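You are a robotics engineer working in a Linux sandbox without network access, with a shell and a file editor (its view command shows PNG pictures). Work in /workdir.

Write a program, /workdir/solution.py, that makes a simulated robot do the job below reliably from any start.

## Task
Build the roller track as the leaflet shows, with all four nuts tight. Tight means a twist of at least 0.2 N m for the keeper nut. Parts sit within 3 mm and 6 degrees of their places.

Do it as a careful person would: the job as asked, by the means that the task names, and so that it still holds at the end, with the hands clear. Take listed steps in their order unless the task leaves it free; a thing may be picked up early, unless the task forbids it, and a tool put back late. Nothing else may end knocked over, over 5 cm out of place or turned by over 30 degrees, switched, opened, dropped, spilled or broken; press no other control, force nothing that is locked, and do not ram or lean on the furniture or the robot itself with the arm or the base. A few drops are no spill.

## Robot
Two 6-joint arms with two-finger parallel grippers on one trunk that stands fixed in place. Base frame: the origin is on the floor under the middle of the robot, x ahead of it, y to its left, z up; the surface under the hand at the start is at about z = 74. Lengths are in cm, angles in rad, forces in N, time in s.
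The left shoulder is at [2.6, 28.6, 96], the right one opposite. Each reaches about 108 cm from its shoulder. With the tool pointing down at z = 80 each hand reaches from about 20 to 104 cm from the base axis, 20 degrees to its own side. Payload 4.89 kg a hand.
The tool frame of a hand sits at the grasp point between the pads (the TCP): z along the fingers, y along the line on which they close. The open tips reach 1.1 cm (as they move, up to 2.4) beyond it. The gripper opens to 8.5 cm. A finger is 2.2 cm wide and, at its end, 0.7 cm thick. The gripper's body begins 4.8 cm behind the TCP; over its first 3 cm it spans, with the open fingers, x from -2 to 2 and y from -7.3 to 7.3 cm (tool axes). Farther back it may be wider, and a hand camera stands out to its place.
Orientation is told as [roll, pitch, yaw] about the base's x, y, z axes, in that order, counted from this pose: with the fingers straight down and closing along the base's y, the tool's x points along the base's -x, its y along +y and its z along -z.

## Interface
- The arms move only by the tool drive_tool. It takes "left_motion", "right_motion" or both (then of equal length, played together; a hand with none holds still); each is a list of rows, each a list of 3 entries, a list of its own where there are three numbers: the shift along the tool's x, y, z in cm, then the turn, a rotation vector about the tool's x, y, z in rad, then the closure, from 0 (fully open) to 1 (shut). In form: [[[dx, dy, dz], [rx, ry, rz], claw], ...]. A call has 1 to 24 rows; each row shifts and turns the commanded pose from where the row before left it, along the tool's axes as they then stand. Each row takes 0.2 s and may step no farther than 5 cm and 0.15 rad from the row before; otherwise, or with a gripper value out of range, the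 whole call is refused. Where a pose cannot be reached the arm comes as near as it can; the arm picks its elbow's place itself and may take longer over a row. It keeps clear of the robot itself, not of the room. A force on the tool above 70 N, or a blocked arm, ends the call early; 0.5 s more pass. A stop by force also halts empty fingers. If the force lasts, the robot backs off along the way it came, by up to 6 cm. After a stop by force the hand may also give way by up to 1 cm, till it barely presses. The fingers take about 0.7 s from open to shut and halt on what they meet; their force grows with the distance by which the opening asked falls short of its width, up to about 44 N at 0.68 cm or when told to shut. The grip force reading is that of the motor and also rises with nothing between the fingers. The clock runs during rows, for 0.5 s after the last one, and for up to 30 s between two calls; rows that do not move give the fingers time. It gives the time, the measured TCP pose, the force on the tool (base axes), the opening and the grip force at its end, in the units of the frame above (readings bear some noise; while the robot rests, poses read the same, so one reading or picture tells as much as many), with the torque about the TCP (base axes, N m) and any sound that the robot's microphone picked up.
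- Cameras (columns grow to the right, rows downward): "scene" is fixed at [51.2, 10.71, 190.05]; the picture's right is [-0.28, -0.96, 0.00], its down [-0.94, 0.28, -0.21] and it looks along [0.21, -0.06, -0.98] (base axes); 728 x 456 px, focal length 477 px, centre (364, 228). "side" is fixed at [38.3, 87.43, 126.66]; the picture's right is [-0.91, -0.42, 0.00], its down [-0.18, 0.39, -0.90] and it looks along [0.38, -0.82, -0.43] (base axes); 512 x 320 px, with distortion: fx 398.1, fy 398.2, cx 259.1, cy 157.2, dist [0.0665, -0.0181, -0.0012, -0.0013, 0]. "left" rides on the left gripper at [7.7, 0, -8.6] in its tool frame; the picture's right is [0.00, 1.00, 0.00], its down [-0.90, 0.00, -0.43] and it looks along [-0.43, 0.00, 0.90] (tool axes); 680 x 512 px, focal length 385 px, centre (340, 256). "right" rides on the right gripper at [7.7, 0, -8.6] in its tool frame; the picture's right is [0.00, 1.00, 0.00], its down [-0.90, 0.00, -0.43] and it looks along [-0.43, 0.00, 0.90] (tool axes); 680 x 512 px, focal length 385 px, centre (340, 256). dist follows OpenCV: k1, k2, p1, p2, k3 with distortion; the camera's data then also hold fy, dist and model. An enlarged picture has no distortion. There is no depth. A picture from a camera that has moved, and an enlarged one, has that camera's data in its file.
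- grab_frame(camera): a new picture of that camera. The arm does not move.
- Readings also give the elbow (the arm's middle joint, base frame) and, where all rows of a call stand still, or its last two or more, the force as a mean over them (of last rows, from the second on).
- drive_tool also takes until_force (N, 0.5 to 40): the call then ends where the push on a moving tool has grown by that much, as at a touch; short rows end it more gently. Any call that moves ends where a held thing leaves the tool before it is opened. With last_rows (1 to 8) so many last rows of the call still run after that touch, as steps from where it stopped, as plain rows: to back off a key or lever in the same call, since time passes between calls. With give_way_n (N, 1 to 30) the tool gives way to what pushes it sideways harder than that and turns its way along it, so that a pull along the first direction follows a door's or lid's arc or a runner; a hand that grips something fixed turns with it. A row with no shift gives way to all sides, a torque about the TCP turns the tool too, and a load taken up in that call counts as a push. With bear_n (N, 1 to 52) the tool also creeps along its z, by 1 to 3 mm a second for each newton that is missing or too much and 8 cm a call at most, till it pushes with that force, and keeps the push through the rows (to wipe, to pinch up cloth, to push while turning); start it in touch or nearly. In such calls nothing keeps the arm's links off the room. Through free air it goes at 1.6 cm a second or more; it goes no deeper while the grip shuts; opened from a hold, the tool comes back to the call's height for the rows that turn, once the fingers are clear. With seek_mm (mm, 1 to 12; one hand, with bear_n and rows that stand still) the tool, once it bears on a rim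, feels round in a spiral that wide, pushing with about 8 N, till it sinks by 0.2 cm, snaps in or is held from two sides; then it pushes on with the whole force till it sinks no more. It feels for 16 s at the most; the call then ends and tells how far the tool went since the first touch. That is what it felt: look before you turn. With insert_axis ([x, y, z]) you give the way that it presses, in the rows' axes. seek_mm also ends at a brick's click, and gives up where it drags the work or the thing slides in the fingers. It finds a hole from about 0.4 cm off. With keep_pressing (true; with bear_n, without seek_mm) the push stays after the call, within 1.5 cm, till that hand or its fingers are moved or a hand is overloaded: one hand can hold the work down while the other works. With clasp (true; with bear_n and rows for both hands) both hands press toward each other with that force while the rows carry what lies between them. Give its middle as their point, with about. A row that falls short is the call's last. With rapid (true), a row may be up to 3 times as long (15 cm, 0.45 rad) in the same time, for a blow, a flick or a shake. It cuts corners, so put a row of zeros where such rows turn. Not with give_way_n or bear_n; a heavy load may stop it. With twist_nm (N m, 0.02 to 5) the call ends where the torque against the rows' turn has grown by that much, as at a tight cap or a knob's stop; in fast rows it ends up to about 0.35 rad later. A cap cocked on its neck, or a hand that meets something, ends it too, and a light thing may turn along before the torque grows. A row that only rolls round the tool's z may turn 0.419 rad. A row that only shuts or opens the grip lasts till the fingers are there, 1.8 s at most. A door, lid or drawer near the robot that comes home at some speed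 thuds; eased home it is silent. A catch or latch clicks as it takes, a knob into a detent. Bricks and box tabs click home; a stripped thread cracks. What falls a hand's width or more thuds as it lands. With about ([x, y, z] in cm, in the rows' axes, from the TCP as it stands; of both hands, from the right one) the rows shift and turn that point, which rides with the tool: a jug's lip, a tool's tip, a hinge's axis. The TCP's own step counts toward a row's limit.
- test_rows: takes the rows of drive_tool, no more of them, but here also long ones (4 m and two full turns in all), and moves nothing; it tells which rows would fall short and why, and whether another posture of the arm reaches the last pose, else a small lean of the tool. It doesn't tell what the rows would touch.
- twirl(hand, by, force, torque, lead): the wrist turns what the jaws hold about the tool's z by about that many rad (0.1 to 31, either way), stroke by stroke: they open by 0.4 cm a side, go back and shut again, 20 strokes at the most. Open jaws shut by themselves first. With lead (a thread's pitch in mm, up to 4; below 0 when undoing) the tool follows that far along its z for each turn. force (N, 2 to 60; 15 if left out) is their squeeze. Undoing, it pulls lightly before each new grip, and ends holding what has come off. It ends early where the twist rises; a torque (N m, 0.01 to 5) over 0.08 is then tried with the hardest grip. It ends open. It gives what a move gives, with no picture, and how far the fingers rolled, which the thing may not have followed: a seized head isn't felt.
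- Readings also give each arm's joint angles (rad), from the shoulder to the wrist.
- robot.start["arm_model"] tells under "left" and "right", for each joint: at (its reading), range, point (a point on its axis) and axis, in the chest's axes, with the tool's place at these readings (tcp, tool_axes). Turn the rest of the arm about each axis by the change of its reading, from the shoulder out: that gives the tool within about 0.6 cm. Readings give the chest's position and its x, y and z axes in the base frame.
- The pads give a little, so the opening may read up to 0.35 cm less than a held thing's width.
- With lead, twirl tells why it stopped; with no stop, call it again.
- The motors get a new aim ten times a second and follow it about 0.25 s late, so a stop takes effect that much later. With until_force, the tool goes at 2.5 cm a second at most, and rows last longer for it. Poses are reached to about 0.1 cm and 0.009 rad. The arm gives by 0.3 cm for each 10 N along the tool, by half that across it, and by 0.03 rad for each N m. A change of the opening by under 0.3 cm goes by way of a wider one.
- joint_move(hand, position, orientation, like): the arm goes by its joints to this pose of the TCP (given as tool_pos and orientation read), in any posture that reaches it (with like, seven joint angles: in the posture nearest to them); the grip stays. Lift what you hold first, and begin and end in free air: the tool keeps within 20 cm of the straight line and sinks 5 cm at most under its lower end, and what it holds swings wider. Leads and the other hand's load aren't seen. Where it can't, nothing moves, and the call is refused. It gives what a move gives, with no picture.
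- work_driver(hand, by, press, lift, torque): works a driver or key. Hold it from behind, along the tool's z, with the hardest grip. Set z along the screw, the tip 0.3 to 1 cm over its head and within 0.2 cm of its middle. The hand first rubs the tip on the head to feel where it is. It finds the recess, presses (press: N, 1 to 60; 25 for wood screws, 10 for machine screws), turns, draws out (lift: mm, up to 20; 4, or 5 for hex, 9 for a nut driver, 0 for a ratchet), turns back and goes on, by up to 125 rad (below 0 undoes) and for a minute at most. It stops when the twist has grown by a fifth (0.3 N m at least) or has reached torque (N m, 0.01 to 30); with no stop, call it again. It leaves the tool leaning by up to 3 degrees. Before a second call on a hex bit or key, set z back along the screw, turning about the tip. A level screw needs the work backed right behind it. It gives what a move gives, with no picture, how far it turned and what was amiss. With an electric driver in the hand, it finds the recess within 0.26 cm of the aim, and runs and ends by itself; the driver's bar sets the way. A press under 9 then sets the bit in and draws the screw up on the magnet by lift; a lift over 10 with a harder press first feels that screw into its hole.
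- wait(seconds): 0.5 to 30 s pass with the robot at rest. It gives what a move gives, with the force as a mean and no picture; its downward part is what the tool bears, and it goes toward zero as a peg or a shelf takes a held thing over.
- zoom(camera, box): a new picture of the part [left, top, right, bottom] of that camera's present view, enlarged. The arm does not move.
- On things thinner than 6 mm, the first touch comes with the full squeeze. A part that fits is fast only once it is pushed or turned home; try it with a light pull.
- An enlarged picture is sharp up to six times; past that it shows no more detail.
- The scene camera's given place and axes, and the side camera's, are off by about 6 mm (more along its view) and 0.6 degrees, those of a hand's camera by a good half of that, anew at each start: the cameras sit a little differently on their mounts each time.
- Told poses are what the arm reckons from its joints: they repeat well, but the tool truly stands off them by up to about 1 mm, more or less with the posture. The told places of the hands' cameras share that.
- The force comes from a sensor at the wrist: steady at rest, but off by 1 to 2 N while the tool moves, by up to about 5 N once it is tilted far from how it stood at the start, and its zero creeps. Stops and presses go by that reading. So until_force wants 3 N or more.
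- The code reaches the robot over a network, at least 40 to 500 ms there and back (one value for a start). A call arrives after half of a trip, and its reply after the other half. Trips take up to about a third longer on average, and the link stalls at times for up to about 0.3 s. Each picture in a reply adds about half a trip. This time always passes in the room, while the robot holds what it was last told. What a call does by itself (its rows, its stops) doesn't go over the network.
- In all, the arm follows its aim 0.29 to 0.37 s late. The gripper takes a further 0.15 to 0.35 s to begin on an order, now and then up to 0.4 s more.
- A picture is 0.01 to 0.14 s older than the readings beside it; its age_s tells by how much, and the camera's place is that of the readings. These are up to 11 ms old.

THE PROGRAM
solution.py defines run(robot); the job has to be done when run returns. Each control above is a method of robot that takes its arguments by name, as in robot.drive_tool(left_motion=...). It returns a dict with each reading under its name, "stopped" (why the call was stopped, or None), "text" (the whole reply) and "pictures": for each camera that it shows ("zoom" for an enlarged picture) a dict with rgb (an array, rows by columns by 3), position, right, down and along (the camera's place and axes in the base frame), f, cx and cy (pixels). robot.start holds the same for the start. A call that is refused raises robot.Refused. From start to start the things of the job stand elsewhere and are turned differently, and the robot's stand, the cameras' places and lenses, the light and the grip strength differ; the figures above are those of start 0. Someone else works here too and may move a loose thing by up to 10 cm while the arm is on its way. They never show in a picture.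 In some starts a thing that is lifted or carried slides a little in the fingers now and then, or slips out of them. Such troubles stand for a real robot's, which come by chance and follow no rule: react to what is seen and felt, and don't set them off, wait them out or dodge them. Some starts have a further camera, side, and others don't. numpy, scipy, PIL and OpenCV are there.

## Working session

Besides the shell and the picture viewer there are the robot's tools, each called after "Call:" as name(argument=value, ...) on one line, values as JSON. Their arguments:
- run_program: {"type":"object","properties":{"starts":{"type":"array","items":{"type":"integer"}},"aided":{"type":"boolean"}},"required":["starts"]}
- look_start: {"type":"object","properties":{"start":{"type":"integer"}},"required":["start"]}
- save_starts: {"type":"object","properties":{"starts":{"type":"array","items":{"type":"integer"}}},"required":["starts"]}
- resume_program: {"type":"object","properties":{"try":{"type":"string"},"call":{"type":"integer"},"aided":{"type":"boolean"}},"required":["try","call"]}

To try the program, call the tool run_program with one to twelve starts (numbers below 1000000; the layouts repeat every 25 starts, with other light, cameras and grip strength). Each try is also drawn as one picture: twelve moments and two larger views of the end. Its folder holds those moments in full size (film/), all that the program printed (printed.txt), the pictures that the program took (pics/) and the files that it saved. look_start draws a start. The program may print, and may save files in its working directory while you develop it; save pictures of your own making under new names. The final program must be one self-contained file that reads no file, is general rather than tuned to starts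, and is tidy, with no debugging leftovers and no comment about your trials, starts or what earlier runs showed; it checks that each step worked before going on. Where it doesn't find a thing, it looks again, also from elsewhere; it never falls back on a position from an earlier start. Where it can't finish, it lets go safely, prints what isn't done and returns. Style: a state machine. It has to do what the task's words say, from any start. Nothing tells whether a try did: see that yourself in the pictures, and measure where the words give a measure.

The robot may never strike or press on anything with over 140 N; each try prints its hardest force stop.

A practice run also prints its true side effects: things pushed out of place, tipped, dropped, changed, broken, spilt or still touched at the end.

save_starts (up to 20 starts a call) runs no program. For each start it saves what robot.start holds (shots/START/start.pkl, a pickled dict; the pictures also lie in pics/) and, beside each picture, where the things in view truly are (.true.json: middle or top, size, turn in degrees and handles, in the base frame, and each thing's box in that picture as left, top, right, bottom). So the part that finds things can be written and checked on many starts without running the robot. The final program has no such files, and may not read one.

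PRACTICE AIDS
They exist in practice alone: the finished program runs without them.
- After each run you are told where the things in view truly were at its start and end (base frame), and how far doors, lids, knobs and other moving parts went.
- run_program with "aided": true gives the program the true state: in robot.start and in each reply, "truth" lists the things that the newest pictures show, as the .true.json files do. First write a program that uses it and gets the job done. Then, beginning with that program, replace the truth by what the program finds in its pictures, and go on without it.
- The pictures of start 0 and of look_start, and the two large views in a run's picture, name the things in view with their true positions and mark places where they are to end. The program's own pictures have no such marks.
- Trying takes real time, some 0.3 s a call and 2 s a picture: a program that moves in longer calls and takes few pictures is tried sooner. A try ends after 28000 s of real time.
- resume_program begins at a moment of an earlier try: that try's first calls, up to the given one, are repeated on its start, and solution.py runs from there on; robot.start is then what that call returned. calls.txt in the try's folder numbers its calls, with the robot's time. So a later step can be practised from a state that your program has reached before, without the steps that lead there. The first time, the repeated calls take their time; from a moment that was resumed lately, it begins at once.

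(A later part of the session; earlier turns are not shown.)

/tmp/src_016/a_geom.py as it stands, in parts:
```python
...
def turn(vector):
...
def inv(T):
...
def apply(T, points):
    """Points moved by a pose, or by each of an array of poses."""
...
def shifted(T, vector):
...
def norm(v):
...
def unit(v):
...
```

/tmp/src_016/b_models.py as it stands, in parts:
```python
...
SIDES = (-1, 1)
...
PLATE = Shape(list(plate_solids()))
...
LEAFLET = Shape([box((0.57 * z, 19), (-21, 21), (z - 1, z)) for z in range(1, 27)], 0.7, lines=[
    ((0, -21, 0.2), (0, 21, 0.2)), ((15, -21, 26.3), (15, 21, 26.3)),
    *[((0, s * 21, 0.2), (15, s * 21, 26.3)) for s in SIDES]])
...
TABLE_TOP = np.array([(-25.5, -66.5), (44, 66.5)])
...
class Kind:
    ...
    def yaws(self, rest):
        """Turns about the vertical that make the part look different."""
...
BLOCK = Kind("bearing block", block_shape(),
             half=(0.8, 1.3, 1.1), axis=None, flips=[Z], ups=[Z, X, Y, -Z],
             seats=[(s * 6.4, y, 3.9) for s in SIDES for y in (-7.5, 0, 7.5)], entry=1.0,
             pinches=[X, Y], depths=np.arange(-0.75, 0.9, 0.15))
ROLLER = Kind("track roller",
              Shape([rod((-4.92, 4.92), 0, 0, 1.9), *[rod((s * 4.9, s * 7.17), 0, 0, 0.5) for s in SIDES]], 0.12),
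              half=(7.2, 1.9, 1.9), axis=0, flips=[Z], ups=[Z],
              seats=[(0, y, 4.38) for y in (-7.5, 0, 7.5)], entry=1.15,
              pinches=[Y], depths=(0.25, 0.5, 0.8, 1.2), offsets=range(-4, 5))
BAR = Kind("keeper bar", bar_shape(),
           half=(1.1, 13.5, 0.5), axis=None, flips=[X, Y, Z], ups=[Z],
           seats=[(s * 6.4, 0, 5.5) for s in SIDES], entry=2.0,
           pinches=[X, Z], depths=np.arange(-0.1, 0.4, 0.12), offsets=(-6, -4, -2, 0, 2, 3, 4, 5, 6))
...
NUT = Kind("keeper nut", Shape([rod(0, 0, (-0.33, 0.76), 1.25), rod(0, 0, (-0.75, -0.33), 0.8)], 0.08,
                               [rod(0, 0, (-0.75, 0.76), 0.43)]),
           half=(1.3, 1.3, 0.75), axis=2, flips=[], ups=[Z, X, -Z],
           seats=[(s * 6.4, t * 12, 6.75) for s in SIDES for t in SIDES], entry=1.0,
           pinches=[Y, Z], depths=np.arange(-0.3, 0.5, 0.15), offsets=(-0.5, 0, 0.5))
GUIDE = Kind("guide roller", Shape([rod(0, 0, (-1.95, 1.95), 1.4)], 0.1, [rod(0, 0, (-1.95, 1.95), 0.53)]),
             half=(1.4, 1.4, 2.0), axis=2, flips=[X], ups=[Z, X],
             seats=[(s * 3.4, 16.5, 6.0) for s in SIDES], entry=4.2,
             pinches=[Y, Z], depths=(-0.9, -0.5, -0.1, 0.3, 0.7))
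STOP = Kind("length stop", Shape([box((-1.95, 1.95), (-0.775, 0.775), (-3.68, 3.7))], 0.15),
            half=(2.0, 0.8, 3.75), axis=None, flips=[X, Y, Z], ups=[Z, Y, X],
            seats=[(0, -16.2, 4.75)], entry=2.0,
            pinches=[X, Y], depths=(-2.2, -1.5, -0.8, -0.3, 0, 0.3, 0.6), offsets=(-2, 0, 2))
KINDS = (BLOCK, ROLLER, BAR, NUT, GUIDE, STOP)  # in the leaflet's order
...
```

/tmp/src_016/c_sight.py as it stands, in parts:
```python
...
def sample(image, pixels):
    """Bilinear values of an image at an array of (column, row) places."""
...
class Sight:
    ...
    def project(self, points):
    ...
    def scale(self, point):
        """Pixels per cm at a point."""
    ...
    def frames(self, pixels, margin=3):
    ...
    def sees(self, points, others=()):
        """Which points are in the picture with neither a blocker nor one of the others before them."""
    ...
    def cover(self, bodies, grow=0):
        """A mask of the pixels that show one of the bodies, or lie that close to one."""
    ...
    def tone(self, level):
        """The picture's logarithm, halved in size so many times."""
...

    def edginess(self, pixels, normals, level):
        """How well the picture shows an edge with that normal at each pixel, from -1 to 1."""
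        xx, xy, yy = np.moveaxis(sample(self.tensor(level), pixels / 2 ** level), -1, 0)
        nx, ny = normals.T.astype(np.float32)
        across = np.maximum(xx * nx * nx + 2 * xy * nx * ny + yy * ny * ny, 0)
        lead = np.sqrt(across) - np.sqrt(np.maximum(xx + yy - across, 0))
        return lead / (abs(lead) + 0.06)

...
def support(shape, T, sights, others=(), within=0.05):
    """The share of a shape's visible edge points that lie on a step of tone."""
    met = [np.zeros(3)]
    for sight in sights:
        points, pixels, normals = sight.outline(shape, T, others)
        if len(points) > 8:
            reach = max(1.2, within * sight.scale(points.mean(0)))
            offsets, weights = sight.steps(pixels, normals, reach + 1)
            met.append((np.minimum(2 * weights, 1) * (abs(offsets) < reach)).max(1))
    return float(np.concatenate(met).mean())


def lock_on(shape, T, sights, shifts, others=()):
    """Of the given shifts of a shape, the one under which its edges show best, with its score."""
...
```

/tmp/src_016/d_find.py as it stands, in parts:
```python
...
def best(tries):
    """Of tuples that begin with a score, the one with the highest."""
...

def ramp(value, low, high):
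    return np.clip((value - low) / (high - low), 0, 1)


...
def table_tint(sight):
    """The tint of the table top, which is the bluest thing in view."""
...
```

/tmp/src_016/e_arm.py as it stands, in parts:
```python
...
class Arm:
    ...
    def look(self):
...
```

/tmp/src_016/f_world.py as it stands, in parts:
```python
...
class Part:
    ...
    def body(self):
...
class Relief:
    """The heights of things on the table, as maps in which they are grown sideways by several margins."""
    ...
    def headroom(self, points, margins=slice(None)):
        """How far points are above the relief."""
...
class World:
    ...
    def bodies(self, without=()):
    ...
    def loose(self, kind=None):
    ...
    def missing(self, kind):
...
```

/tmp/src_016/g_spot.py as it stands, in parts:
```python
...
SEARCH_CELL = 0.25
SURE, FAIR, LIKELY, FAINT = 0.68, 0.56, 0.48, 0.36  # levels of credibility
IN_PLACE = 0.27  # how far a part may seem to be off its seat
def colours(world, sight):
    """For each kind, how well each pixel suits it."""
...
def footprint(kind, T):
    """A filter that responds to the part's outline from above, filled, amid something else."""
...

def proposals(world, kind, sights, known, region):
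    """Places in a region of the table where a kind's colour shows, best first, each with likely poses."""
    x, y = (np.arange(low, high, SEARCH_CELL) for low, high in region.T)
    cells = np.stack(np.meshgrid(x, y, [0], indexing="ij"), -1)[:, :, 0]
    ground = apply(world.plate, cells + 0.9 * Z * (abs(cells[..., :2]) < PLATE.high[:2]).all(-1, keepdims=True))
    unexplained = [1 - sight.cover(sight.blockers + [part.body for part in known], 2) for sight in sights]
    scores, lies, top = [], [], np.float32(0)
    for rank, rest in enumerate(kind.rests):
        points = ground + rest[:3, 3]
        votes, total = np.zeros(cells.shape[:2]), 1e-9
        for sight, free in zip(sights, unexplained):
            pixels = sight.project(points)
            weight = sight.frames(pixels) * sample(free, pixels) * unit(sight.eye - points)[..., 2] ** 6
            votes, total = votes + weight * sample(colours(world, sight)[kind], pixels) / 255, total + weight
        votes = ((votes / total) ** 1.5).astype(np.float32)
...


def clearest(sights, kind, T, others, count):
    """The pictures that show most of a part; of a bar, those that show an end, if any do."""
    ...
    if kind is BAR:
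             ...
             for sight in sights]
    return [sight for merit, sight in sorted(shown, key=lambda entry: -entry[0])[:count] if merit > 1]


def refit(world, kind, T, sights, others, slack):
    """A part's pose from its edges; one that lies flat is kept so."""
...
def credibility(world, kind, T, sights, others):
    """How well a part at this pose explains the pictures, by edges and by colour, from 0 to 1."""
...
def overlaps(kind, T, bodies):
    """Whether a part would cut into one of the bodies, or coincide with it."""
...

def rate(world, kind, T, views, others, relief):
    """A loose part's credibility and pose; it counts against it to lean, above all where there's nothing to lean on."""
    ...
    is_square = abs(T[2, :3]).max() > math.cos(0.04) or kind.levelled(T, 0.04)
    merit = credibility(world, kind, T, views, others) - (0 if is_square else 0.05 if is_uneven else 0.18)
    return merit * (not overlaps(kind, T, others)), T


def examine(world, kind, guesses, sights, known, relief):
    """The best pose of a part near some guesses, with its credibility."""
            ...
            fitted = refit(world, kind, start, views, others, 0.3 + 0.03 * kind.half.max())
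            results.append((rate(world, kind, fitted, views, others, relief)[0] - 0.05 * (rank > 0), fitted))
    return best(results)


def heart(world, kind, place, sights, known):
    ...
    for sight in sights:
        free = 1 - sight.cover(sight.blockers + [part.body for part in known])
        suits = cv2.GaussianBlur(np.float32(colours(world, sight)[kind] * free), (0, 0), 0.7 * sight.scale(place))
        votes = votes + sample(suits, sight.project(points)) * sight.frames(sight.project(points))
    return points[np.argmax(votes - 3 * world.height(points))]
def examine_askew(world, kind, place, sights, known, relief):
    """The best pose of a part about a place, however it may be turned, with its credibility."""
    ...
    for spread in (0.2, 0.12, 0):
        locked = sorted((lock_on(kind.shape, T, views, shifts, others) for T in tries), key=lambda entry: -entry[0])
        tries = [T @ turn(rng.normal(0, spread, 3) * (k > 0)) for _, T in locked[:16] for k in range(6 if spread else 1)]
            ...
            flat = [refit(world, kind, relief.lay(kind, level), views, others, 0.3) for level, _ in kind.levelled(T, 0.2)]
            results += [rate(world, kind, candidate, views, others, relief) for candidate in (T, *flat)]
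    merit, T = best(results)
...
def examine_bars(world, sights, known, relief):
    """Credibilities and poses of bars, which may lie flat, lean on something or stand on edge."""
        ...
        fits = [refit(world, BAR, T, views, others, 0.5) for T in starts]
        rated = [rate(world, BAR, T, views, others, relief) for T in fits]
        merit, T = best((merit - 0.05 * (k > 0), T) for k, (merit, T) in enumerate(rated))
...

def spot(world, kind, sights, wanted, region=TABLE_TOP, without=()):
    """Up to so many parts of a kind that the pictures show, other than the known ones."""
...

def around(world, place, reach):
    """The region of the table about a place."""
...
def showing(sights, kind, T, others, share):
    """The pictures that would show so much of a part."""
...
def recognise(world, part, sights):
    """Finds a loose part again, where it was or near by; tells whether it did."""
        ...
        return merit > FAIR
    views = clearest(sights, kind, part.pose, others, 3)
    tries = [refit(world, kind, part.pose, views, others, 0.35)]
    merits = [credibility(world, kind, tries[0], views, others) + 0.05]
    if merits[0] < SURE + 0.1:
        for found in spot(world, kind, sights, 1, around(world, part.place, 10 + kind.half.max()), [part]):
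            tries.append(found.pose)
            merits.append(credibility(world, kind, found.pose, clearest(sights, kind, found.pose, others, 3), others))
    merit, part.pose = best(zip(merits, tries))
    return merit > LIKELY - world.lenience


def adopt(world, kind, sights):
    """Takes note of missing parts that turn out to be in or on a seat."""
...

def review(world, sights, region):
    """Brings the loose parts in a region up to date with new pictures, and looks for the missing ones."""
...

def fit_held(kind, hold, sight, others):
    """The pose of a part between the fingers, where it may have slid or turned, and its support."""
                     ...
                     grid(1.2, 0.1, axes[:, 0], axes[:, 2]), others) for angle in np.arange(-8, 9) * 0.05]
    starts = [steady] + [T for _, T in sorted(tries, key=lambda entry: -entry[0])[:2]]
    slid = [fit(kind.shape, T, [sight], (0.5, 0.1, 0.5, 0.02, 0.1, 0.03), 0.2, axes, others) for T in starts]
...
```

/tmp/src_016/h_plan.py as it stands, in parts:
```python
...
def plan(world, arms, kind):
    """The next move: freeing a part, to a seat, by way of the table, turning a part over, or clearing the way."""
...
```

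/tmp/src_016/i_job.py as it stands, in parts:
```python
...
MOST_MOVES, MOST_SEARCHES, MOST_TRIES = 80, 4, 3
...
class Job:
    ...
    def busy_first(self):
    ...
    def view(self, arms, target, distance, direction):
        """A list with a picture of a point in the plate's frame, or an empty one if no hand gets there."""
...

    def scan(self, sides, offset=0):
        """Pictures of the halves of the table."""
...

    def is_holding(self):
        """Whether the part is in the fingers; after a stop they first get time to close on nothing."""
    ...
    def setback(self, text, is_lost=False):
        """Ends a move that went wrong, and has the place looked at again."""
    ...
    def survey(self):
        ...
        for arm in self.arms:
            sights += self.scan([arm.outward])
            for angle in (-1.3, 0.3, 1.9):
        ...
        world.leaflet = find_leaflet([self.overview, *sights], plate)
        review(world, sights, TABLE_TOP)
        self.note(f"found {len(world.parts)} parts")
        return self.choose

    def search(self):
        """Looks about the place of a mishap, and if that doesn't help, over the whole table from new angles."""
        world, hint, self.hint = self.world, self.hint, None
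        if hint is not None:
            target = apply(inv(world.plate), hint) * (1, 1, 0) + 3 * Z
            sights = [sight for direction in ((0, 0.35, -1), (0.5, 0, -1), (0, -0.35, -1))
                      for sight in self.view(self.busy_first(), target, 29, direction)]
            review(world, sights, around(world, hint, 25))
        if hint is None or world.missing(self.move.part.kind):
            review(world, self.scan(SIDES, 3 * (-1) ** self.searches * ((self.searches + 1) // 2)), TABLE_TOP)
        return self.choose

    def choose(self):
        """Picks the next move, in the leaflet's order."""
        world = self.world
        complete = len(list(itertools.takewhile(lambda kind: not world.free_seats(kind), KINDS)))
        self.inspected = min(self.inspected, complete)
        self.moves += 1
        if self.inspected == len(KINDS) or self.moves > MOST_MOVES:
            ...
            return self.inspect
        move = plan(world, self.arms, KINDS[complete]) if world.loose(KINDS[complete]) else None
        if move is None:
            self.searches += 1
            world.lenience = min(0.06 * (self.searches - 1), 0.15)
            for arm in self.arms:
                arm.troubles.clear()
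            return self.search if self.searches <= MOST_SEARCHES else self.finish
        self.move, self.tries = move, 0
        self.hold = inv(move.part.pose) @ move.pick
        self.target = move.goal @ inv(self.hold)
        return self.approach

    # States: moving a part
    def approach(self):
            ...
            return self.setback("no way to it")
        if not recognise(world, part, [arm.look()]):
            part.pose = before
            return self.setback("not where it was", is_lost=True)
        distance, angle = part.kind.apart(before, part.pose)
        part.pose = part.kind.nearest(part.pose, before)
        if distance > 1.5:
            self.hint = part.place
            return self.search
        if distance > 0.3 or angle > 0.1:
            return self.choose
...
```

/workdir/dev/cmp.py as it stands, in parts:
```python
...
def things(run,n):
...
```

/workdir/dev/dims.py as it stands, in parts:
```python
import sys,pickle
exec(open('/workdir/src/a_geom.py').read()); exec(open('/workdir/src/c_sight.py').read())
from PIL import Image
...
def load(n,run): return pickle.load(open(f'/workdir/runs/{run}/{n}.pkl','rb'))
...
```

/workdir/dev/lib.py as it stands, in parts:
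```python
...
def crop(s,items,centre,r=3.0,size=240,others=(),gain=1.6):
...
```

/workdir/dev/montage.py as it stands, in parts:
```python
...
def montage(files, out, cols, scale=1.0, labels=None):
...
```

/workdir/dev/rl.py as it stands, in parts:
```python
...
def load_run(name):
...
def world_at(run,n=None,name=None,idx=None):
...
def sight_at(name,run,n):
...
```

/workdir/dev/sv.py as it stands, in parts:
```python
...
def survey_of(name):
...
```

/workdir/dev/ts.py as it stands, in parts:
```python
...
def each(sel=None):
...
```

View /workdir/dev/m1.png

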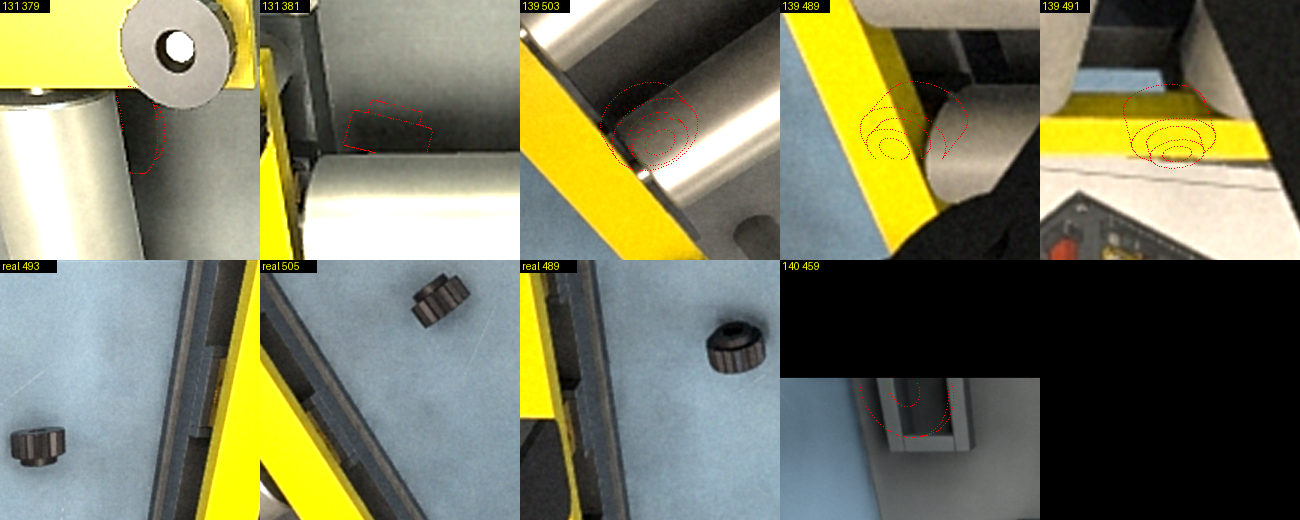

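```bash
cd /workdir/dev; cat > ph2.py <<'EOF'
from rl import *
ims=[];lab=[]
name,n0,n1=('016_start139',487,514)
run=load_run(name); S=run['states']
i=[i for i,(n,nm,d) in enumerate(S) if n==n0][-1]
w,arms,d=world_at(run,idx=i)
ss=[sight_at(name,run,l[0]) for l in run['looks'] if n0<l[0]<=n1]
P=inv(w.plate); known=w.parts
relief=Relief(w.plate,[b for b in w.bodies() if b[0] is not LEAFLET])
for sub,reg in ((ss[:3],around(w,d['counts'][1],25)),(ss[3:],TABLE_TOP)):
  print('---')
  for g in itertools.islice(proposals(w,NUT,sub,known,reg),14):
    m,T=examine(w,NUT,g,sub,known,relief)
    print(apply(P,g[0][1][:3,3]).round(1),g[0][0],round(m,2),apply(P,T[:3,3]).round(1),T[2,:3].round(2))
    if apply(P,T[:3,3])[0]<-9 and abs(apply(P,T[:3,3])[1])<20:
        for s in clearest(sub,NUT,T,w.bodies(),3):
            ims.append(crop(s,[(NUT.shape,T,(255,0,0))],T[:3,3],r=2.5,size=260,gain=1.5)); lab.append(f'{s.n} {m:.2f}')
            s2=copy.copy(s); s2.rgb=np.dstack([colours(w,s)[NUT]]*3); ims.append(crop(s2,[],T[:3,3],r=2.5,size=260,gain=1)); lab.append('')
c=apply(w.plate,(-14,0,1))
for s in (ss[0],ss[2],ss[8]):
    s2=copy.copy(s); s2.rgb=np.dstack([colours(w,s)[NUT]]*3); ims.append(crop(s2,[],c,r=8,size=260,gain=1)); lab.append('')
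    ims.append(crop(s,[],c,r=8,size=260,gain=1)); lab.append('')
    print(s.arm.tint, table_tint(s))
montage(ims[-12:],'m1.png',6,1,lab[-12:])
EOF
OPENBLAS_NUM_THREADS=1 timeout 300 python3 ph2.py
```

```text
---
[ -6.  -10.2   1.3] 1 0.2 [ -6.6 -10.5   6.6] [0. 0. 1.]
[-6.2  3.   1.3] 1 0.16 [-7.1  3.6  7.3] [ 1. -0.  0.]
[-6.  11.3  1.3] 1 0.38 [-6.5 11.5  8.1] [0. 0. 1.]
[-1.5 -2.   1.3] 1 0.3 [-1.3 -2.7  7. ] [ 0. -0.  1.]
[-6.2 -4.2  1.3] 1 0.16 [-6.9 -3.8  6.9] [ 0. -0.  1.]
[-6.2 -3.   1.3] 1 0.21 [-5.4 -3.6  6.7] [ 0. -0. -1.]
[6.3 5.  1.3] 1 0.22 [5.7 5.  6.7] [0. 0. 1.]
[3.3 5.  1.3] 1 0.32 [3.5 4.2 1.7] [-0.  0.  1.]
[  6.  -10.2   1.3] 1 0.47 [ 6.6 -9.7  8.2] [0. 0. 1.]
[-1.7 -9.7  1.3] 1 0.24 [-1.6 -9.7  7.2] [0. 0. 1.]
[ 2.8 -2.   1.3] 1 0.18 [ 2.4 -1.4  6.9] [0. 0. 1.]
[ 6.3 -2.5  1.3] 1 0.23 [ 5.7 -2.3  6.7] [0. 0. 1.]
[-14.2  -2.5   1.3] 1 0.79 [-14.1  -2.6   1.3] [1. 0. 0.]
[  2.8 -10.    1.3] 1 0.35 [ 2.  -9.8  7.1] [ 1. -0. -0.]
---
[-2.5  1.7  1.3] 1 0.44 [-3.1  2.1  7.5] [1. 0. 0.]
[4.3 5.  1.3] 1 0.48 [4.1 4.3 7. ] [-0. -0. -1.]
[1.  1.8 1.3] 1 0.41 [1.5 1.  7. ] [ 0. -0.  1.]
[ 1.8 -9.5  1.3] 1 0.35 [  2.  -10.2   7.1] [-0.  0.  1.]
[-5.   5.   1.3] 1 0.35 [-4.5  5.2  6.9] [ 1. -0. -0.]
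[-5.7  9.8  0.8] 0 0.13 [-5.1  9.   7.1] [-0.  0.  1.]
[  6.8 -13.5   1.3] 1 0.37 [  6.6 -12.5   8. ] [ 0.  0. -1.]
[3.  9.5 1.3] 1 0.21 [3.9 9.9 7.4] [1. 0. 0.]
[0.5 5.  1.3] 1 0.36 [0.1 4.6 7.2] [-0. -0.  1.]
[-2.  -2.3  1.3] 1 0.37 [-1.2 -3.   7.2] [ 0. -0.  1.]
[-3.5  9.5  1.3] 1 0.12 [-4.3  9.   7.1] [ 0. -0.  1.]
[ -4.2 -10.    1.3] 1 0.13 [-4.5 -9.3  7.3] [ 1. -0.  0.]
[ 7.  -4.   1.3] 1 0.13 [ 6.2 -4.6  6.7] [ 0. -0.  1.]
[-14.2  -2.5   1.3] 1 0.77 [-14.1  -2.6   1.3] [1. 0. 0.]
[-0.2    0.035  4.65 ] [-0.197  0.032  4.745]
[-0.2    0.035  4.65 ] [-0.204  0.034  4.761]
[-0.2    0.035  4.65 ] [-0.199  0.033  4.698]
```

View /workdir/dev/m1.png

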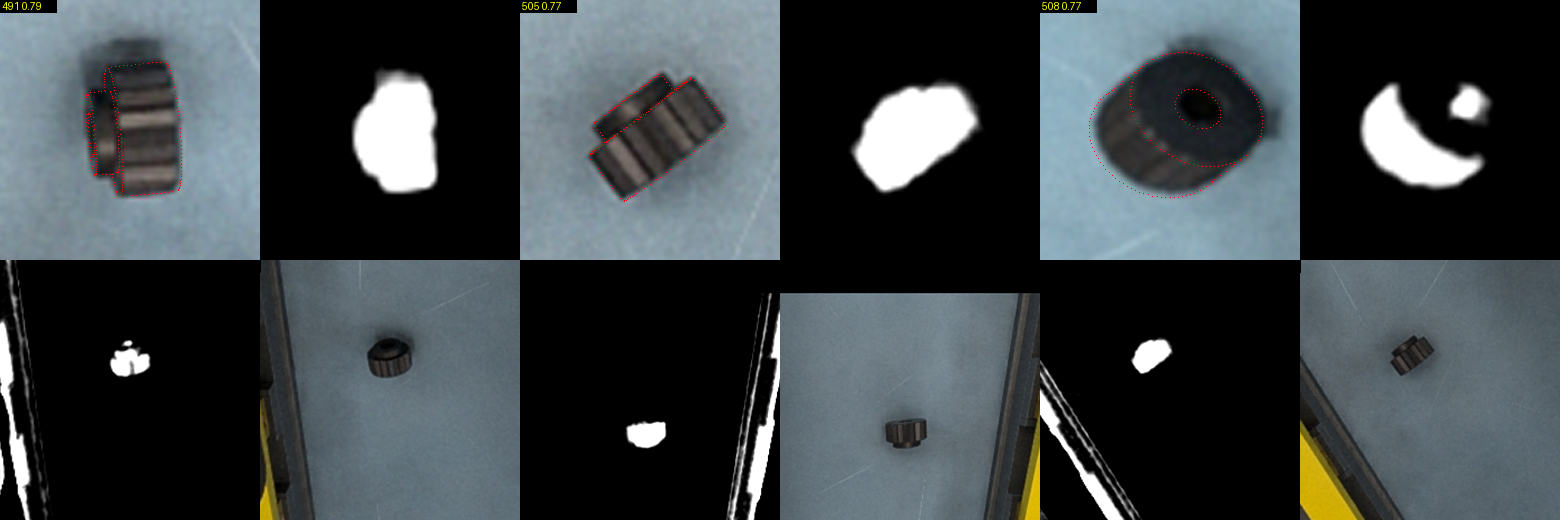

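```bash
cd /workdir/dev; cat > ph3.py <<'EOF'
from rl import *
ims=[];lab=[]
name,n0,n1=('016_start131',375,500)
run=load_run(name); S=run['states']
i=[i for i,(n,nm,d) in enumerate(S) if n==n0][-1]
w,arms,d=world_at(run,idx=i)
ss=[sight_at(name,run,l[0]) for l in run['looks'] if n0-12<l[0]<=n1]
for c,r in ((apply(w.plate,(-3,9.5,2)),4),(apply(w.plate,(-14,11,1)),8)):
  k=0
  for s in ss:
    if s.sees(c[None]+(0,0,0.5)).all() and s.scale(c)>10 and k<8:
        ims.append(crop(s,[],c,r=r,size=190,gain=1.5)); lab.append(f'{s.n}'); k+=1
montage(ims,'m1.png',8,1,lab)
EOF
OPENBLAS_NUM_THREADS=1 timeout 300 python3 ph3.py
```

```text
(no output)
```

View /workdir/dev/m1.png

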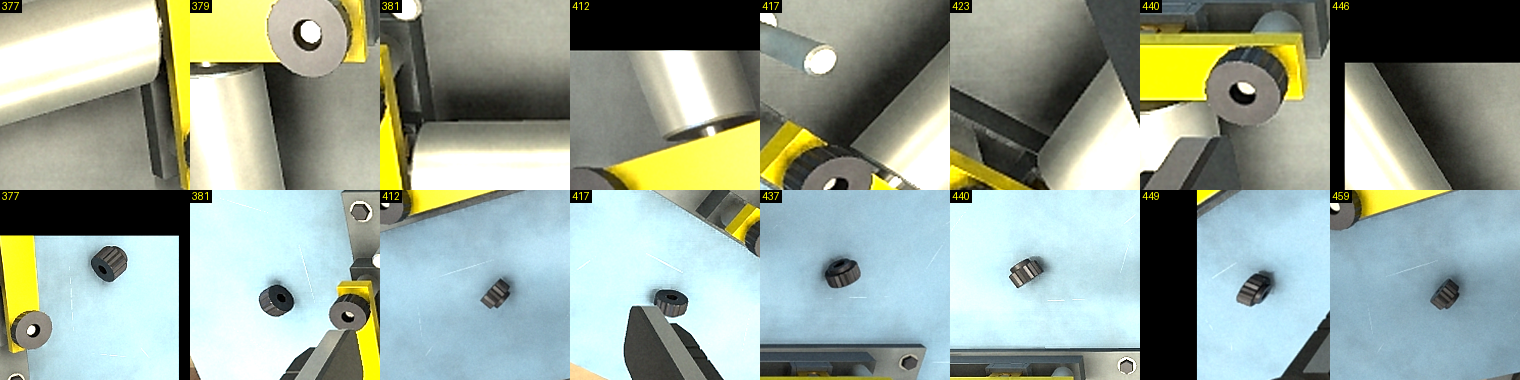

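```bash
cd /workdir/dev; cat > mk.py <<'EOF'
"""Collects the views of each search after a mishap with a small part, with the truth where known."""
from sv import *
from cmp import things
cases=[]
for f in sorted(glob.glob('/workdir/runs/0[12][0-9]_*/states.pkl')):
    name=f.split('/')[-2]; run=load_run(name); S=run['states']; bars=None; seen=[]
    for i,(n,nm,d) in enumerate(S[:-1]):
        if nm!='search' or d['counts'][1] is None or not d['move'] or d['move'][1]=='keeper bar': continue
        kn=d['move'][1]; hint=d['counts'][1]
        al=[l[0] for l in run['looks'] if n<l[0]<=S[i+1][0]]; ns=al[:3]
        tr={tuple(np.round(t['centre'])):t for m in ns for t in things(run,m) if t['name']==kn}
        parts=[p for p in d['parts'] if not (p[0]==kn and p[2] is None and norm(p[1][:3,3]-hint)<0.1)]
        tr=[t for t in tr.values() if t['centre'][2]>70 and all(norm(p[1][:3,3]-t['centre'])>0.7 for p in parts if p[0]==kn)]
        key=tuple(np.round(tr[0]['centre'],1)) if tr else tuple(np.round(hint))
        if ('015'<name<'016' and not tr) or seen.count(key)>=(2 if name<'016' else 1): continue
        seen.append(key)
        if name.startswith('015'):
            if bars is None:
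                _,w,_,ss=survey_of(name); w.parts=[p for p in w.parts if p.kind is not BAR]; bars=[('keeper bar',p.pose,None,0) for p in spot(w,BAR,ss,2)]
            parts=[p for p in parts if p[0]!='keeper bar']+bars
        cases.append(dict(name=name,idx=i,ns=ns,all=al,kind=kn,hint=hint,truth=tr,parts=parts))
pickle.dump(cases,open('cases.pkl','wb')); print(len(cases),collections.Counter(c['kind'] for c in cases))
EOF
OPENBLAS_NUM_THREADS=1 timeout 550 python3 mk.py
```

```text
167 Counter({'bearing block': 83, 'track roller': 36, 'keeper nut': 31, 'guide roller': 11, 'length stop': 6})
```

```bash
cd /workdir; cp -r src /tmp/src_016b; python3 - <<'EOF'
import re
p='src/c_sight.py'; s=open(p).read()
s=s.replace('''    def edginess(self, pixels, normals, level):''','''    def is_sharp(self, pixels, normals):
        """Where the tone levels off on at least one side of a step, as it doesn't in the rim of a shadow."""
        before, step, after = np.diff([sample(self.tone(0), pixels + s * normals) for s in (-6, -2, 2, 6)], axis=0)
        return np.minimum((before * step).sum(-1), (after * step).sum(-1)) < 0.5 * (step * step).sum(-1)

    def edginess(self, pixels, normals, level):''')
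s=s.replace('''            met.append((np.minimum(2 * weights, 1) * (abs(offsets) < reach)).max(1))''','''            weights *= sight.is_sharp(pixels[:, None] + offsets[..., None] * normals[:, None], normals[:, None])
            met.append((np.minimum(2 * weights, 1) * (abs(offsets) < reach)).max(1))''')
open(p,'w').write(s)
EOF
cd dev; OPENBLAS_NUM_THREADS=1 timeout 300 python3 ph.py; OPENBLAS_NUM_THREADS=1 timeout 300 python3 ph2.py | awk '{print}' | head -32
```

```text
016_start131 3 [(array([-14.4, -44.5,   0.7]), array([-0., -0.,  1.])), (array([-3.1,  9. ,  2. ]), array([ 0.32, -0.75,  0.58]))]
  merit 0.3693600939817665 [0.4, 0.34] [np.float64(0.7), np.float64(0.82)]
016_start139 13 [(array([4.1, 4.3, 7. ]), array([-0., -0., -1.]))]
  merit 0.21995281203048495 [0.47, 0.24, 0.37] [np.float64(1.0), np.float64(0.97), np.float64(1.0)]
016_start140 1 [(array([  0.8, -16.4,   3.7]), array([0., 0., 1.]))]
  merit 0.474314038131548 [0.47] [np.float64(0.6)]
---
[ -6.  -10.2   1.3] 1 0.18 [ -6.6 -10.5   6.6] [0. 0. 1.]
[-6.2  3.   1.3] 1 0.15 [-7.1  3.6  7.3] [ 1. -0.  0.]
[-6.  11.3  1.3] 1 0.36 [-6.5 11.5  8.1] [0. 0. 1.]
[-1.5 -2.   1.3] 1 0.2 [-1.3 -2.7  7. ] [ 0. -0.  1.]
[-6.2 -4.2  1.3] 1 0.15 [-6.9 -3.8  6.9] [ 0. -0.  1.]
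[-6.2 -3.   1.3] 1 0.16 [-7.  -3.8  6.9] [ 0. -0.  1.]
[6.3 5.  1.3] 1 0.21 [5.7 5.  6.7] [0. 0. 1.]
[3.3 5.  1.3] 1 0.26 [3.5 4.2 1.7] [-0.  0.  1.]
[  6.  -10.2   1.3] 1 0.47 [ 6.6 -9.7  8.2] [0. 0. 1.]
[-1.7 -9.7  1.3] 1 0.17 [-1.6 -9.7  7.2] [0. 0. 1.]
[ 2.8 -2.   1.3] 1 0.13 [ 2.4 -1.4  6.9] [0. 0. 1.]
[ 6.3 -2.5  1.3] 1 0.22 [ 5.7 -2.3  6.7] [0. 0. 1.]
[-14.2  -2.5   1.3] 1 0.78 [-14.1  -2.6   1.3] [1. 0. 0.]
[  2.8 -10.    1.3] 1 0.29 [ 2.  -9.8  7.1] [ 1. -0. -0.]
---
[-2.5  1.7  1.3] 1 0.36 [-3.1  2.1  7.5] [1. 0. 0.]
[4.3 5.  1.3] 1 0.4 [4.1 4.3 7. ] [-0. -0. -1.]
[1.  1.8 1.3] 1 0.32 [1.5 1.  7. ] [ 0. -0.  1.]
[ 1.8 -9.5  1.3] 1 0.25 [  1.8 -10.1   6.4] [ 0. -0.  1.]
[-5.   5.   1.3] 1 0.23 [-4.5  5.2  6.9] [ 1. -0. -0.]
[-5.7  9.8  0.8] 0 0.1 [-5.1  9.   7.1] [-0.  0.  1.]
[  6.8 -13.5   1.3] 1 0.37 [  6.6 -12.5   8. ] [ 0.  0. -1.]
[3.  9.5 1.3] 1 0.15 [3.9 9.9 7.4] [1. 0. 0.]
[0.5 5.  1.3] 1 0.21 [-0.2  4.6  1.7] [-0. -0.  1.]
[-2.  -2.3  1.3] 1 0.22 [-1.2 -3.   7.2] [ 0. -0.  1.]
[-3.5  9.5  1.3] 1 0.08 [-4.3  9.   7.1] [ 0. -0.  1.]
[ -4.2 -10.    1.3] 1 0.1 [-4.5 -9.3  7.3] [ 1. -0.  0.]
[ 7.  -4.   1.3] 1 0.12 [ 6.2 -4.6  6.7] [ 0. -0.  1.]
[-14.2  -2.5   1.3] 1 0.77 [-14.1  -2.6   1.3] [1. 0. 0.]
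[-0.2    0.035  4.65 ] [-0.197  0.032  4.745]
[-0.2    0.035  4.65 ] [-0.204  0.034  4.761]
```

```bash
cd /workdir; python3 - <<'EOF'
p='src/g_spot.py'; s=open(p).read()
a=s.index('def proposals('); b=s.index('def clearest(')
s=s[:a]+'''def unexplained(kind, sight, known):
    """A mask of the pixels that show neither the hand nor a known part of much the same colour as a kind."""
    return 1 - sight.cover(sight.blockers + [part.body for part in known if (part.kind in GREY) == (kind in GREY)], 2)


def proposals(world, kind, sights, known, relief, region):
    """Places in a region where a kind's colour shows, best first, each with likely poses.

    Those on the table come apart from those on the plate, whose many shadows would crowd them out."""
    x, y = (np.arange(low, high, SEARCH_CELL) for low, high in region.T)
    cells = np.stack(np.meshgrid(x, y, [0], indexing="ij"), -1)[:, :, 0]
    on_plate = (abs(cells[..., :2]) < PLATE.high[:2]).all(-1)
    ground = apply(world.plate, cells)
    ground[..., 2] -= on_plate * relief.headroom(ground, 0)
    masks = [unexplained(kind, sight, known) for sight in sights]
    scores, lies, top = [], [], np.float32(0)
    for rank, rest in enumerate(kind.rests):
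        points = ground + rest[:3, 3]
        votes, total = np.zeros(cells.shape[:2]), 0.01
        for sight, mask in zip(sights, masks):
            pixels = sight.project(points)
            weight = sight.frames(pixels) * sample(mask, pixels) * unit(sight.eye - points)[..., 2] ** 6
            votes, total = votes + weight * sample(colours(world, sight)[kind], pixels) / 255, total + weight
        votes = ((votes / total) ** 1.5).astype(np.float32)
        for yaw in kind.yaws(rest):
            lies.append((rank, turn(yaw * Z) @ rest))
            score = cv2.filter2D(votes, -1, footprint(kind, lies[-1][1]), borderType=cv2.BORDER_CONSTANT)
            scores.append(cv2.convertScaleAbs(np.maximum(score, 0), alpha=255))
            top = np.maximum(top, score)
    peaks = np.argwhere((top == cv2.dilate(top, np.ones((9, 9)))) & (top > 0.12))
    zones = {False: [], True: []}
    for i, j in sorted(peaks, key=lambda peak: -top[tuple(peak)]):
        order = np.argsort([-int(score[i, j]) for score in scores])[:12 if kind.is_long else None]
        zones[on_plate[i, j]].append([(lies[k][0], world.plate @ shifted(lies[k][1], cells[i, j])) for k in order])
    return zones.values()


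'''+s[b:]
s=s.replace('''SURE, FAIR, LIKELY, FAINT''','''GREY = (ROLLER, NUT, GUIDE)
SURE, FAIR, LIKELY, FAINT''')
s=s.replace('''def rate(world, kind, T, views, others, relief):''','''def rate(world, kind, T, sights, others, relief):''')
s=s.replace('''    merit = credibility(world, kind, T, views, others) - (0 if is_square else 0.05 if is_uneven else 0.18)
''','''    merit = credibility(world, kind, T, clearest(sights, kind, T, others, 3), others)
    merit -= 0 if is_square else 0.05 if is_uneven else 0.18
''')
s=s.replace("rate(world, kind, fitted, views, others, relief)[0]","rate(world, kind, fitted, sights, others, relief)[0]")
s=s.replace("rate(world, kind, candidate, views, others, relief)","rate(world, kind, candidate, sights, others, relief)")
s=s.replace("rate(world, BAR, T, views, others, relief)","rate(world, BAR, T, sights, others, relief)")
s=s.replace('''        free = 1 - sight.cover(sight.blockers + [part.body for part in known])
        suits = cv2.GaussianBlur(np.float32(colours(world, sight)[kind] * free), (0, 0), 0.7 * sight.scale(place))
''','''        suits = np.float32(colours(world, sight)[kind] * unexplained(kind, sight, known))
        suits = cv2.GaussianBlur(suits, (0, 0), 0.7 * sight.scale(place))
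''')
a=s.index('def spot('); b=s.index('def around(')
s=s[:a]+'''def spot(world, kind, sights, wanted, region, without=()):
    """Credibilities and poses of up to so many parts of a kind that the pictures show, other than the known ones."""
    known = [part for part in world.parts if part not in without]
    relief = Relief(world.plate, [body for body in world.bodies(without) if body[0] is not LEAFLET])
    found, doubtful = [], []

    def is_lacking():
        return len(distinct(kind, [entry for entry in found if entry[0] > SURE])) < wanted

    for zone, count in zip(proposals(world, kind, sights, known, relief, region), (2 * wanted + 5, 20)):
        tried = []
        for guesses in zone[:count]:
            if is_lacking():
                found.append(examine(world, kind, guesses, sights, known, relief))
                tried.append(found[-1])
        doubtful += [T for entry in tried for merit, T in [entry] if merit < SURE][:wanted + 1]
        doubtful += [T for merit, T in ranked(tried[wanted + 1:]) if FAINT < merit < SURE][:2]
    if kind is BAR:
        found += itertools.islice(examine_bars(world, sights, known, relief), wanted + 1)
    elif len(sights) > 1:
        for T in doubtful:
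            if is_lacking():
                found.append(examine_askew(world, kind, T[:3, 3], sights, known, relief))
    return distinct(kind, found)[:wanted]


def distinct(kind, found):
    """Finds in the order of their credibility, less those that a better one overlaps."""
    kept = []
    for merit, T in ranked(found):
        if not overlaps(kind, T, [(kind.shape, other) for _, other in kept]):
            kept.append((merit, T))
    return kept


'''+s[b:]
s=s.replace("doubtful += [T for entry in tried for merit, T in [entry] if merit < SURE][:wanted + 1]","doubtful += [T for merit, T in tried if merit < SURE][:wanted + 1]")
s=s.replace("        locked = sorted((lock_on(kind.shape, T, views, shifts, others) for T in tries), key=lambda entry: -entry[0])","        locked = ranked(lock_on(kind.shape, T, views, shifts, others) for T in tries)")
s=s.replace("for merit, sight in sorted(shown, key=lambda entry: -entry[0])[:count]","for merit, sight in ranked(shown)[:count]")
s=s.replace("[T for _, T in sorted(tries, key=lambda entry: -entry[0])[:2]]","[T for _, T in ranked(tries)[:2]]")
a=s.index("    views = clearest(sights, kind, part.pose, others, 3)\n    tries = [refit("); b=s.index('def adopt(')
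s=s[:a]+'''    views = clearest(sights, kind, part.pose, others, 3)
    T = refit(world, kind, part.pose, views, others, 0.35)
    tries = [(credibility(world, kind, T, views, others) + 0.05, T)]
    if tries[0][0] < SURE + 0.1:
        for _, T in spot(world, kind, sights, 1, around(world, part.place, 10 + kind.half.max()), [part]):
            merit = credibility(world, kind, T, clearest(sights, kind, T, others, 3), others)
            tries.append((merit - 0.15 * ramp(norm(T[:3, 3] - part.place), 1, 2), T))
    merit, part.pose = best(tries)
    return merit > LIKELY - world.lenience


'''+s[b:]
a=s.index('def review('); b=s.index('def fit_held(')
s=s[:a]+'''def gather(world, sights, region, least):
    """Looks for the missing parts in a region, and takes note of the finds that have at least so much credibility."""
    for kind in (BAR, STOP, ROLLER, BLOCK, GUIDE, NUT):
        adopt(world, kind, sights)
        if world.missing(kind):
            found = spot(world, kind, sights, world.missing(kind), region)
            world.parts += [Part(kind, T) for merit, T in found if merit > least]


def review(world, sights, region, least):
    """Brings the parts in a region up to date with new pictures; first the missing ones, which may hide others."""
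    earlier = world.loose()
    gather(world, sights, region, least)
    for part in earlier:
        near = (abs(apply(inv(world.plate), part.place)[:2] - region.mean(0)) < np.diff(region, axis=0) / 2).all()
        views = showing(sights, part.kind, part.pose, world.bodies([part]), 0.7)
        if near and views and not recognise(world, part, views):
            world.parts.remove(part)
    if not set(earlier) <= set(world.parts):
        gather(world, sights, region, least)


'''+s[b:]
open(p,'w').write(s)

p='src/d_find.py'; s=open(p).read()
s=s.replace('''def ramp(''','''def ranked(tries):
    """Tuples that begin with a score, the highest first."""
    return sorted(tries, key=lambda entry: -entry[0])


def ramp(''')
open(p,'w').write(s)

p='src/i_job.py'; s=open(p).read()
s=s.replace("        review(world, sights, TABLE_TOP)\n","        review(world, sights, TABLE_TOP, LIKELY)\n")
a=s.index('    def search(self):'); b=s.index('    def choose(self):')
s=s[:a]+'''    def search(self):
        """Looks about the place of a mishap, and if that leaves doubt, over the whole table from new angles."""
        world, hint, self.hint = self.world, self.hint, None
        sights = []
        if hint is not None:
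            target = apply(inv(world.plate), hint) * (1, 1, 0) + 3 * Z
            for direction in ((0, 0.35, -1), (0.5, 0, -1), (0, -0.35, -1)):
                sights += self.view(self.busy_first(), target, 29, direction)
            review(world, sights, around(world, hint, 25), SURE)
        if hint is None or world.missing(self.move.part.kind):
            offset = 3 * (-1) ** self.searches * ((self.searches + 1) // 2)
            for side in SIDES:
                sights += self.view(self.arms[::-side], (0, 4 * side, 2), 24, (0.05 * offset, 0, -1))
                sights += self.scan(side, offset)
            review(world, sights, TABLE_TOP, LIKELY - world.lenience)
        return self.choose

'''+s[b:]
a=s.index('    def scan(self'); b=s.index('    def is_holding(')
s=s[:a]+'''    def scan(self, side, offset=0):
        """Pictures of one half of the table."""
        places = ((-12, 24), (-12, 47), (11, 47), (11, 24), (15, 0), (-15, 0))[:6 if side < 0 else 4]
        return [sight for x, y in places
                for sight in self.view(self.arms[::-side], (x + offset, side * y - offset, 0), 31, (0.1 * offset, 0, -1))]

'''+s[b:]
s=s.replace("self.scan([arm.outward])","self.scan(arm.outward)")
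s=s.replace('''        move = plan(world, self.arms, KINDS[complete]) if world.loose(KINDS[complete]) else None
        if move is None:
            self.searches += 1
            world.lenience = min(0.06 * (self.searches - 1), 0.15)
            for arm in self.arms:
                arm.troubles.clear()
            return self.search if self.searches <= MOST_SEARCHES else self.finish
        self.move, self.tries = move, 0
        self.hold = inv(move.part.pose) @ move.pick
        self.target = move.goal @ inv(self.hold)
        return self.approach
''','''        kind = KINDS[complete]
        move = plan(world, self.arms, kind) if world.loose(kind) else None
        if move is None:
            self.searches += 1
            world.lenience = min(0.06 * (self.searches - 1), 0.15)
            world.parts = [part for part in world.parts if part not in world.loose(kind)]
            for arm in self.arms:
                arm.troubles.clear()
            return self.search if self.searches <= MOST_SEARCHES else self.finish
        self.move, self.tries = move, 0
        self.hold = inv(move.part.pose) @ move.pick
        self.target = move.goal @ inv(self.hold)
        return self.approach
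''')
s=s.replace('''        if not recognise(world, part, [arm.look()]):
            part.pose = before
            return self.setback("not where it was", is_lost=True)
''','''        sights = showing([arm.look()], part.kind, before, world.bodies([part]), 0.3)
        if sights and not recognise(world, part, sights):
            part.pose = before
            arm.troubles.append(move.pick)
            return self.setback("not where it was", is_lost=True)
''')
s=s.replace('''        if distance > 1.5:
            self.hint = part.place
            return self.search
''','''        if distance > 1.5:
            return self.setback("it has been moved")
''')
open(p,'w').write(s)
EOF
cat dev/sv.py dev/svall.py dev/reg.py; grep -n "spot(\|review(" dev/{drop,dry,bars,lastv,sl}.py
```

```text
"""Replays the review after the survey of recorded runs."""
from rl import *
def survey_of(name):
    run=load_run(name)
    i=[k for k,(n,nm,d) in enumerate(run['states']) if nm=='choose'][0]
    w,arms,d=world_at(run,idx=i); n=run['states'][i][0]
    ss=[sight_at(name,run,l[0]) for l in run['looks'] if l[0]<=n]
    for s in ss:
        a=[a for a in arms if a.side==s.arm.side][0]
        s.arm.tint=a.tint; s.camera=s.tool@a.mount
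    return run,w,arms,ss
if __name__=='__main__':
    run,w,arms,ss=survey_of(sys.argv[1])
    print([p.kind.name for p in w.parts])
    w.parts=[]
    relief=Relief(w.plate,[b for b in w.bodies() if b[0] is not LEAFLET])
    for g in itertools.islice(proposals(w,BAR,ss,[],TABLE_TOP),4):
        m,T=examine(w,BAR,g,ss,[],relief); print('prop',m,T[:3,3],T[2,:3])
    for m,T in itertools.islice(examine_bars(w,ss,[],relief),3): print('trace',m,T[:3,3],T[2,:3])
    print([p.pose[:3,3] for p in spot(w,BAR,ss,2)])
from sv import *
for name in sys.argv[1:]:
    run,w,arms,ss=survey_of(name); old=w.parts; w.parts=[]; t0=time.time()
    review(w,ss,TABLE_TOP)
    far=[(p.kind.name,round(min(norm(q.place-p.place) for q in w.parts if q.kind is p.kind),2)) for p in old]
    bars=w.loose(BAR)
    print(name,len(w.parts),[f for f in far if f[1]>0.2],[(b.place.round(1).tolist(),b.pose[2,:2].round(2).tolist()) for b in bars],f'{time.time()-t0:.0f}s',flush=True)
"""Replays the seat checks of recorded runs: the first confirm of each seat."""
from rl import *
for name in sys.argv[1:]:
    run=load_run(name); S=run['states']; seen=set(); out=[]; ns=[l[0] for l in run['looks']]
    for i,(n,nm,d) in enumerate(S[:-1]):
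        if nm!='confirm': continue
        side,kn,T,width,pick,room,goal,seat,*_=d['move']; kind=KIND[kn]
        if (kn,seat) in seen: continue
        seen.add((kn,seat))
        w,arms,_=world_at(run,idx=i); s=sight_at(name,run,min(k for k in ns if k>n))
        p=Part(kind,w.seat_pose(kind,seat)); realign(w,s,[o.body for o in (p,*w.parts)])
        m,T=examine_seat(w,kind,seat,[s]); dd=kind.apart(p.pose,T)[0]
        out.append(f"{kn.split()[1][:2]}{m*100:.0f}"+(f'/{dd:.2f}' if dd>0.15 else ''))
    print(name,' '.join(out),flush=True)
dev/bars.py:21:        t0=time.time(); found=spot(w,BAR,ss,1,around(w,d['counts'][1],25))
```

```bash
cd /workdir/dev; sed -i 's/review(w,ss,TABLE_TOP)/review(w,ss,TABLE_TOP,LIKELY)/' svall.py; sed -i "s/bars=\[('keeper bar',p.pose,None,0) for p in spot(w,BAR,ss,2)\]/bars=[('keeper bar',T,None,0) for m,T in spot(w,BAR,ss,2,TABLE_TOP)]/" mk.py
cat > tb.py <<'EOF'
"""tb.py part nparts [kinds]: the benchmark of searches: the real find, then the best false one."""
from ts import *
part,nparts=int(sys.argv[1]),int(sys.argv[2]); kinds=sys.argv[3:] 
allc=pickle.load(open('cases.pkl','rb'))
sel=[k for k,c in enumerate(allc) if not kinds or any(x in c['kind'] for x in kinds)][part::nparts]
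out={}
for k,c,w,kind,ss,arms in each(sel):
    t0=time.time(); reg=around(w,c['hint'],25); want=max(1,w.missing(kind)) if c['name']>'016' else 1
    found=spot(w,kind,ss,want,reg); t1=time.time()
    w.parts+=[Part(kind,T) for m,T in found if m>0.55]
    false=spot(w,kind,ss,1,reg) if found and found[-1][0]>0.55 else []
    out[k]=(found,false,t1-t0,time.time()-t1)
    pickle.dump(out,open(f'tb{part}.pkl','wb'))
EOF
export OPENBLAS_NUM_THREADS=1; (timeout 3000 python3 tb.py 0 2 > o1.txt 2>&1 &); (timeout 3000 python3 tb.py 1 2 > o2.txt 2>&1 &); sleep 570; cat o1.txt o2.txt; python3 -c "
import pickle
print([len(pickle.load(open(f'tb{i}.pkl','rb'))) for i in (0,1)])"
```

```text
[67, 72]
```

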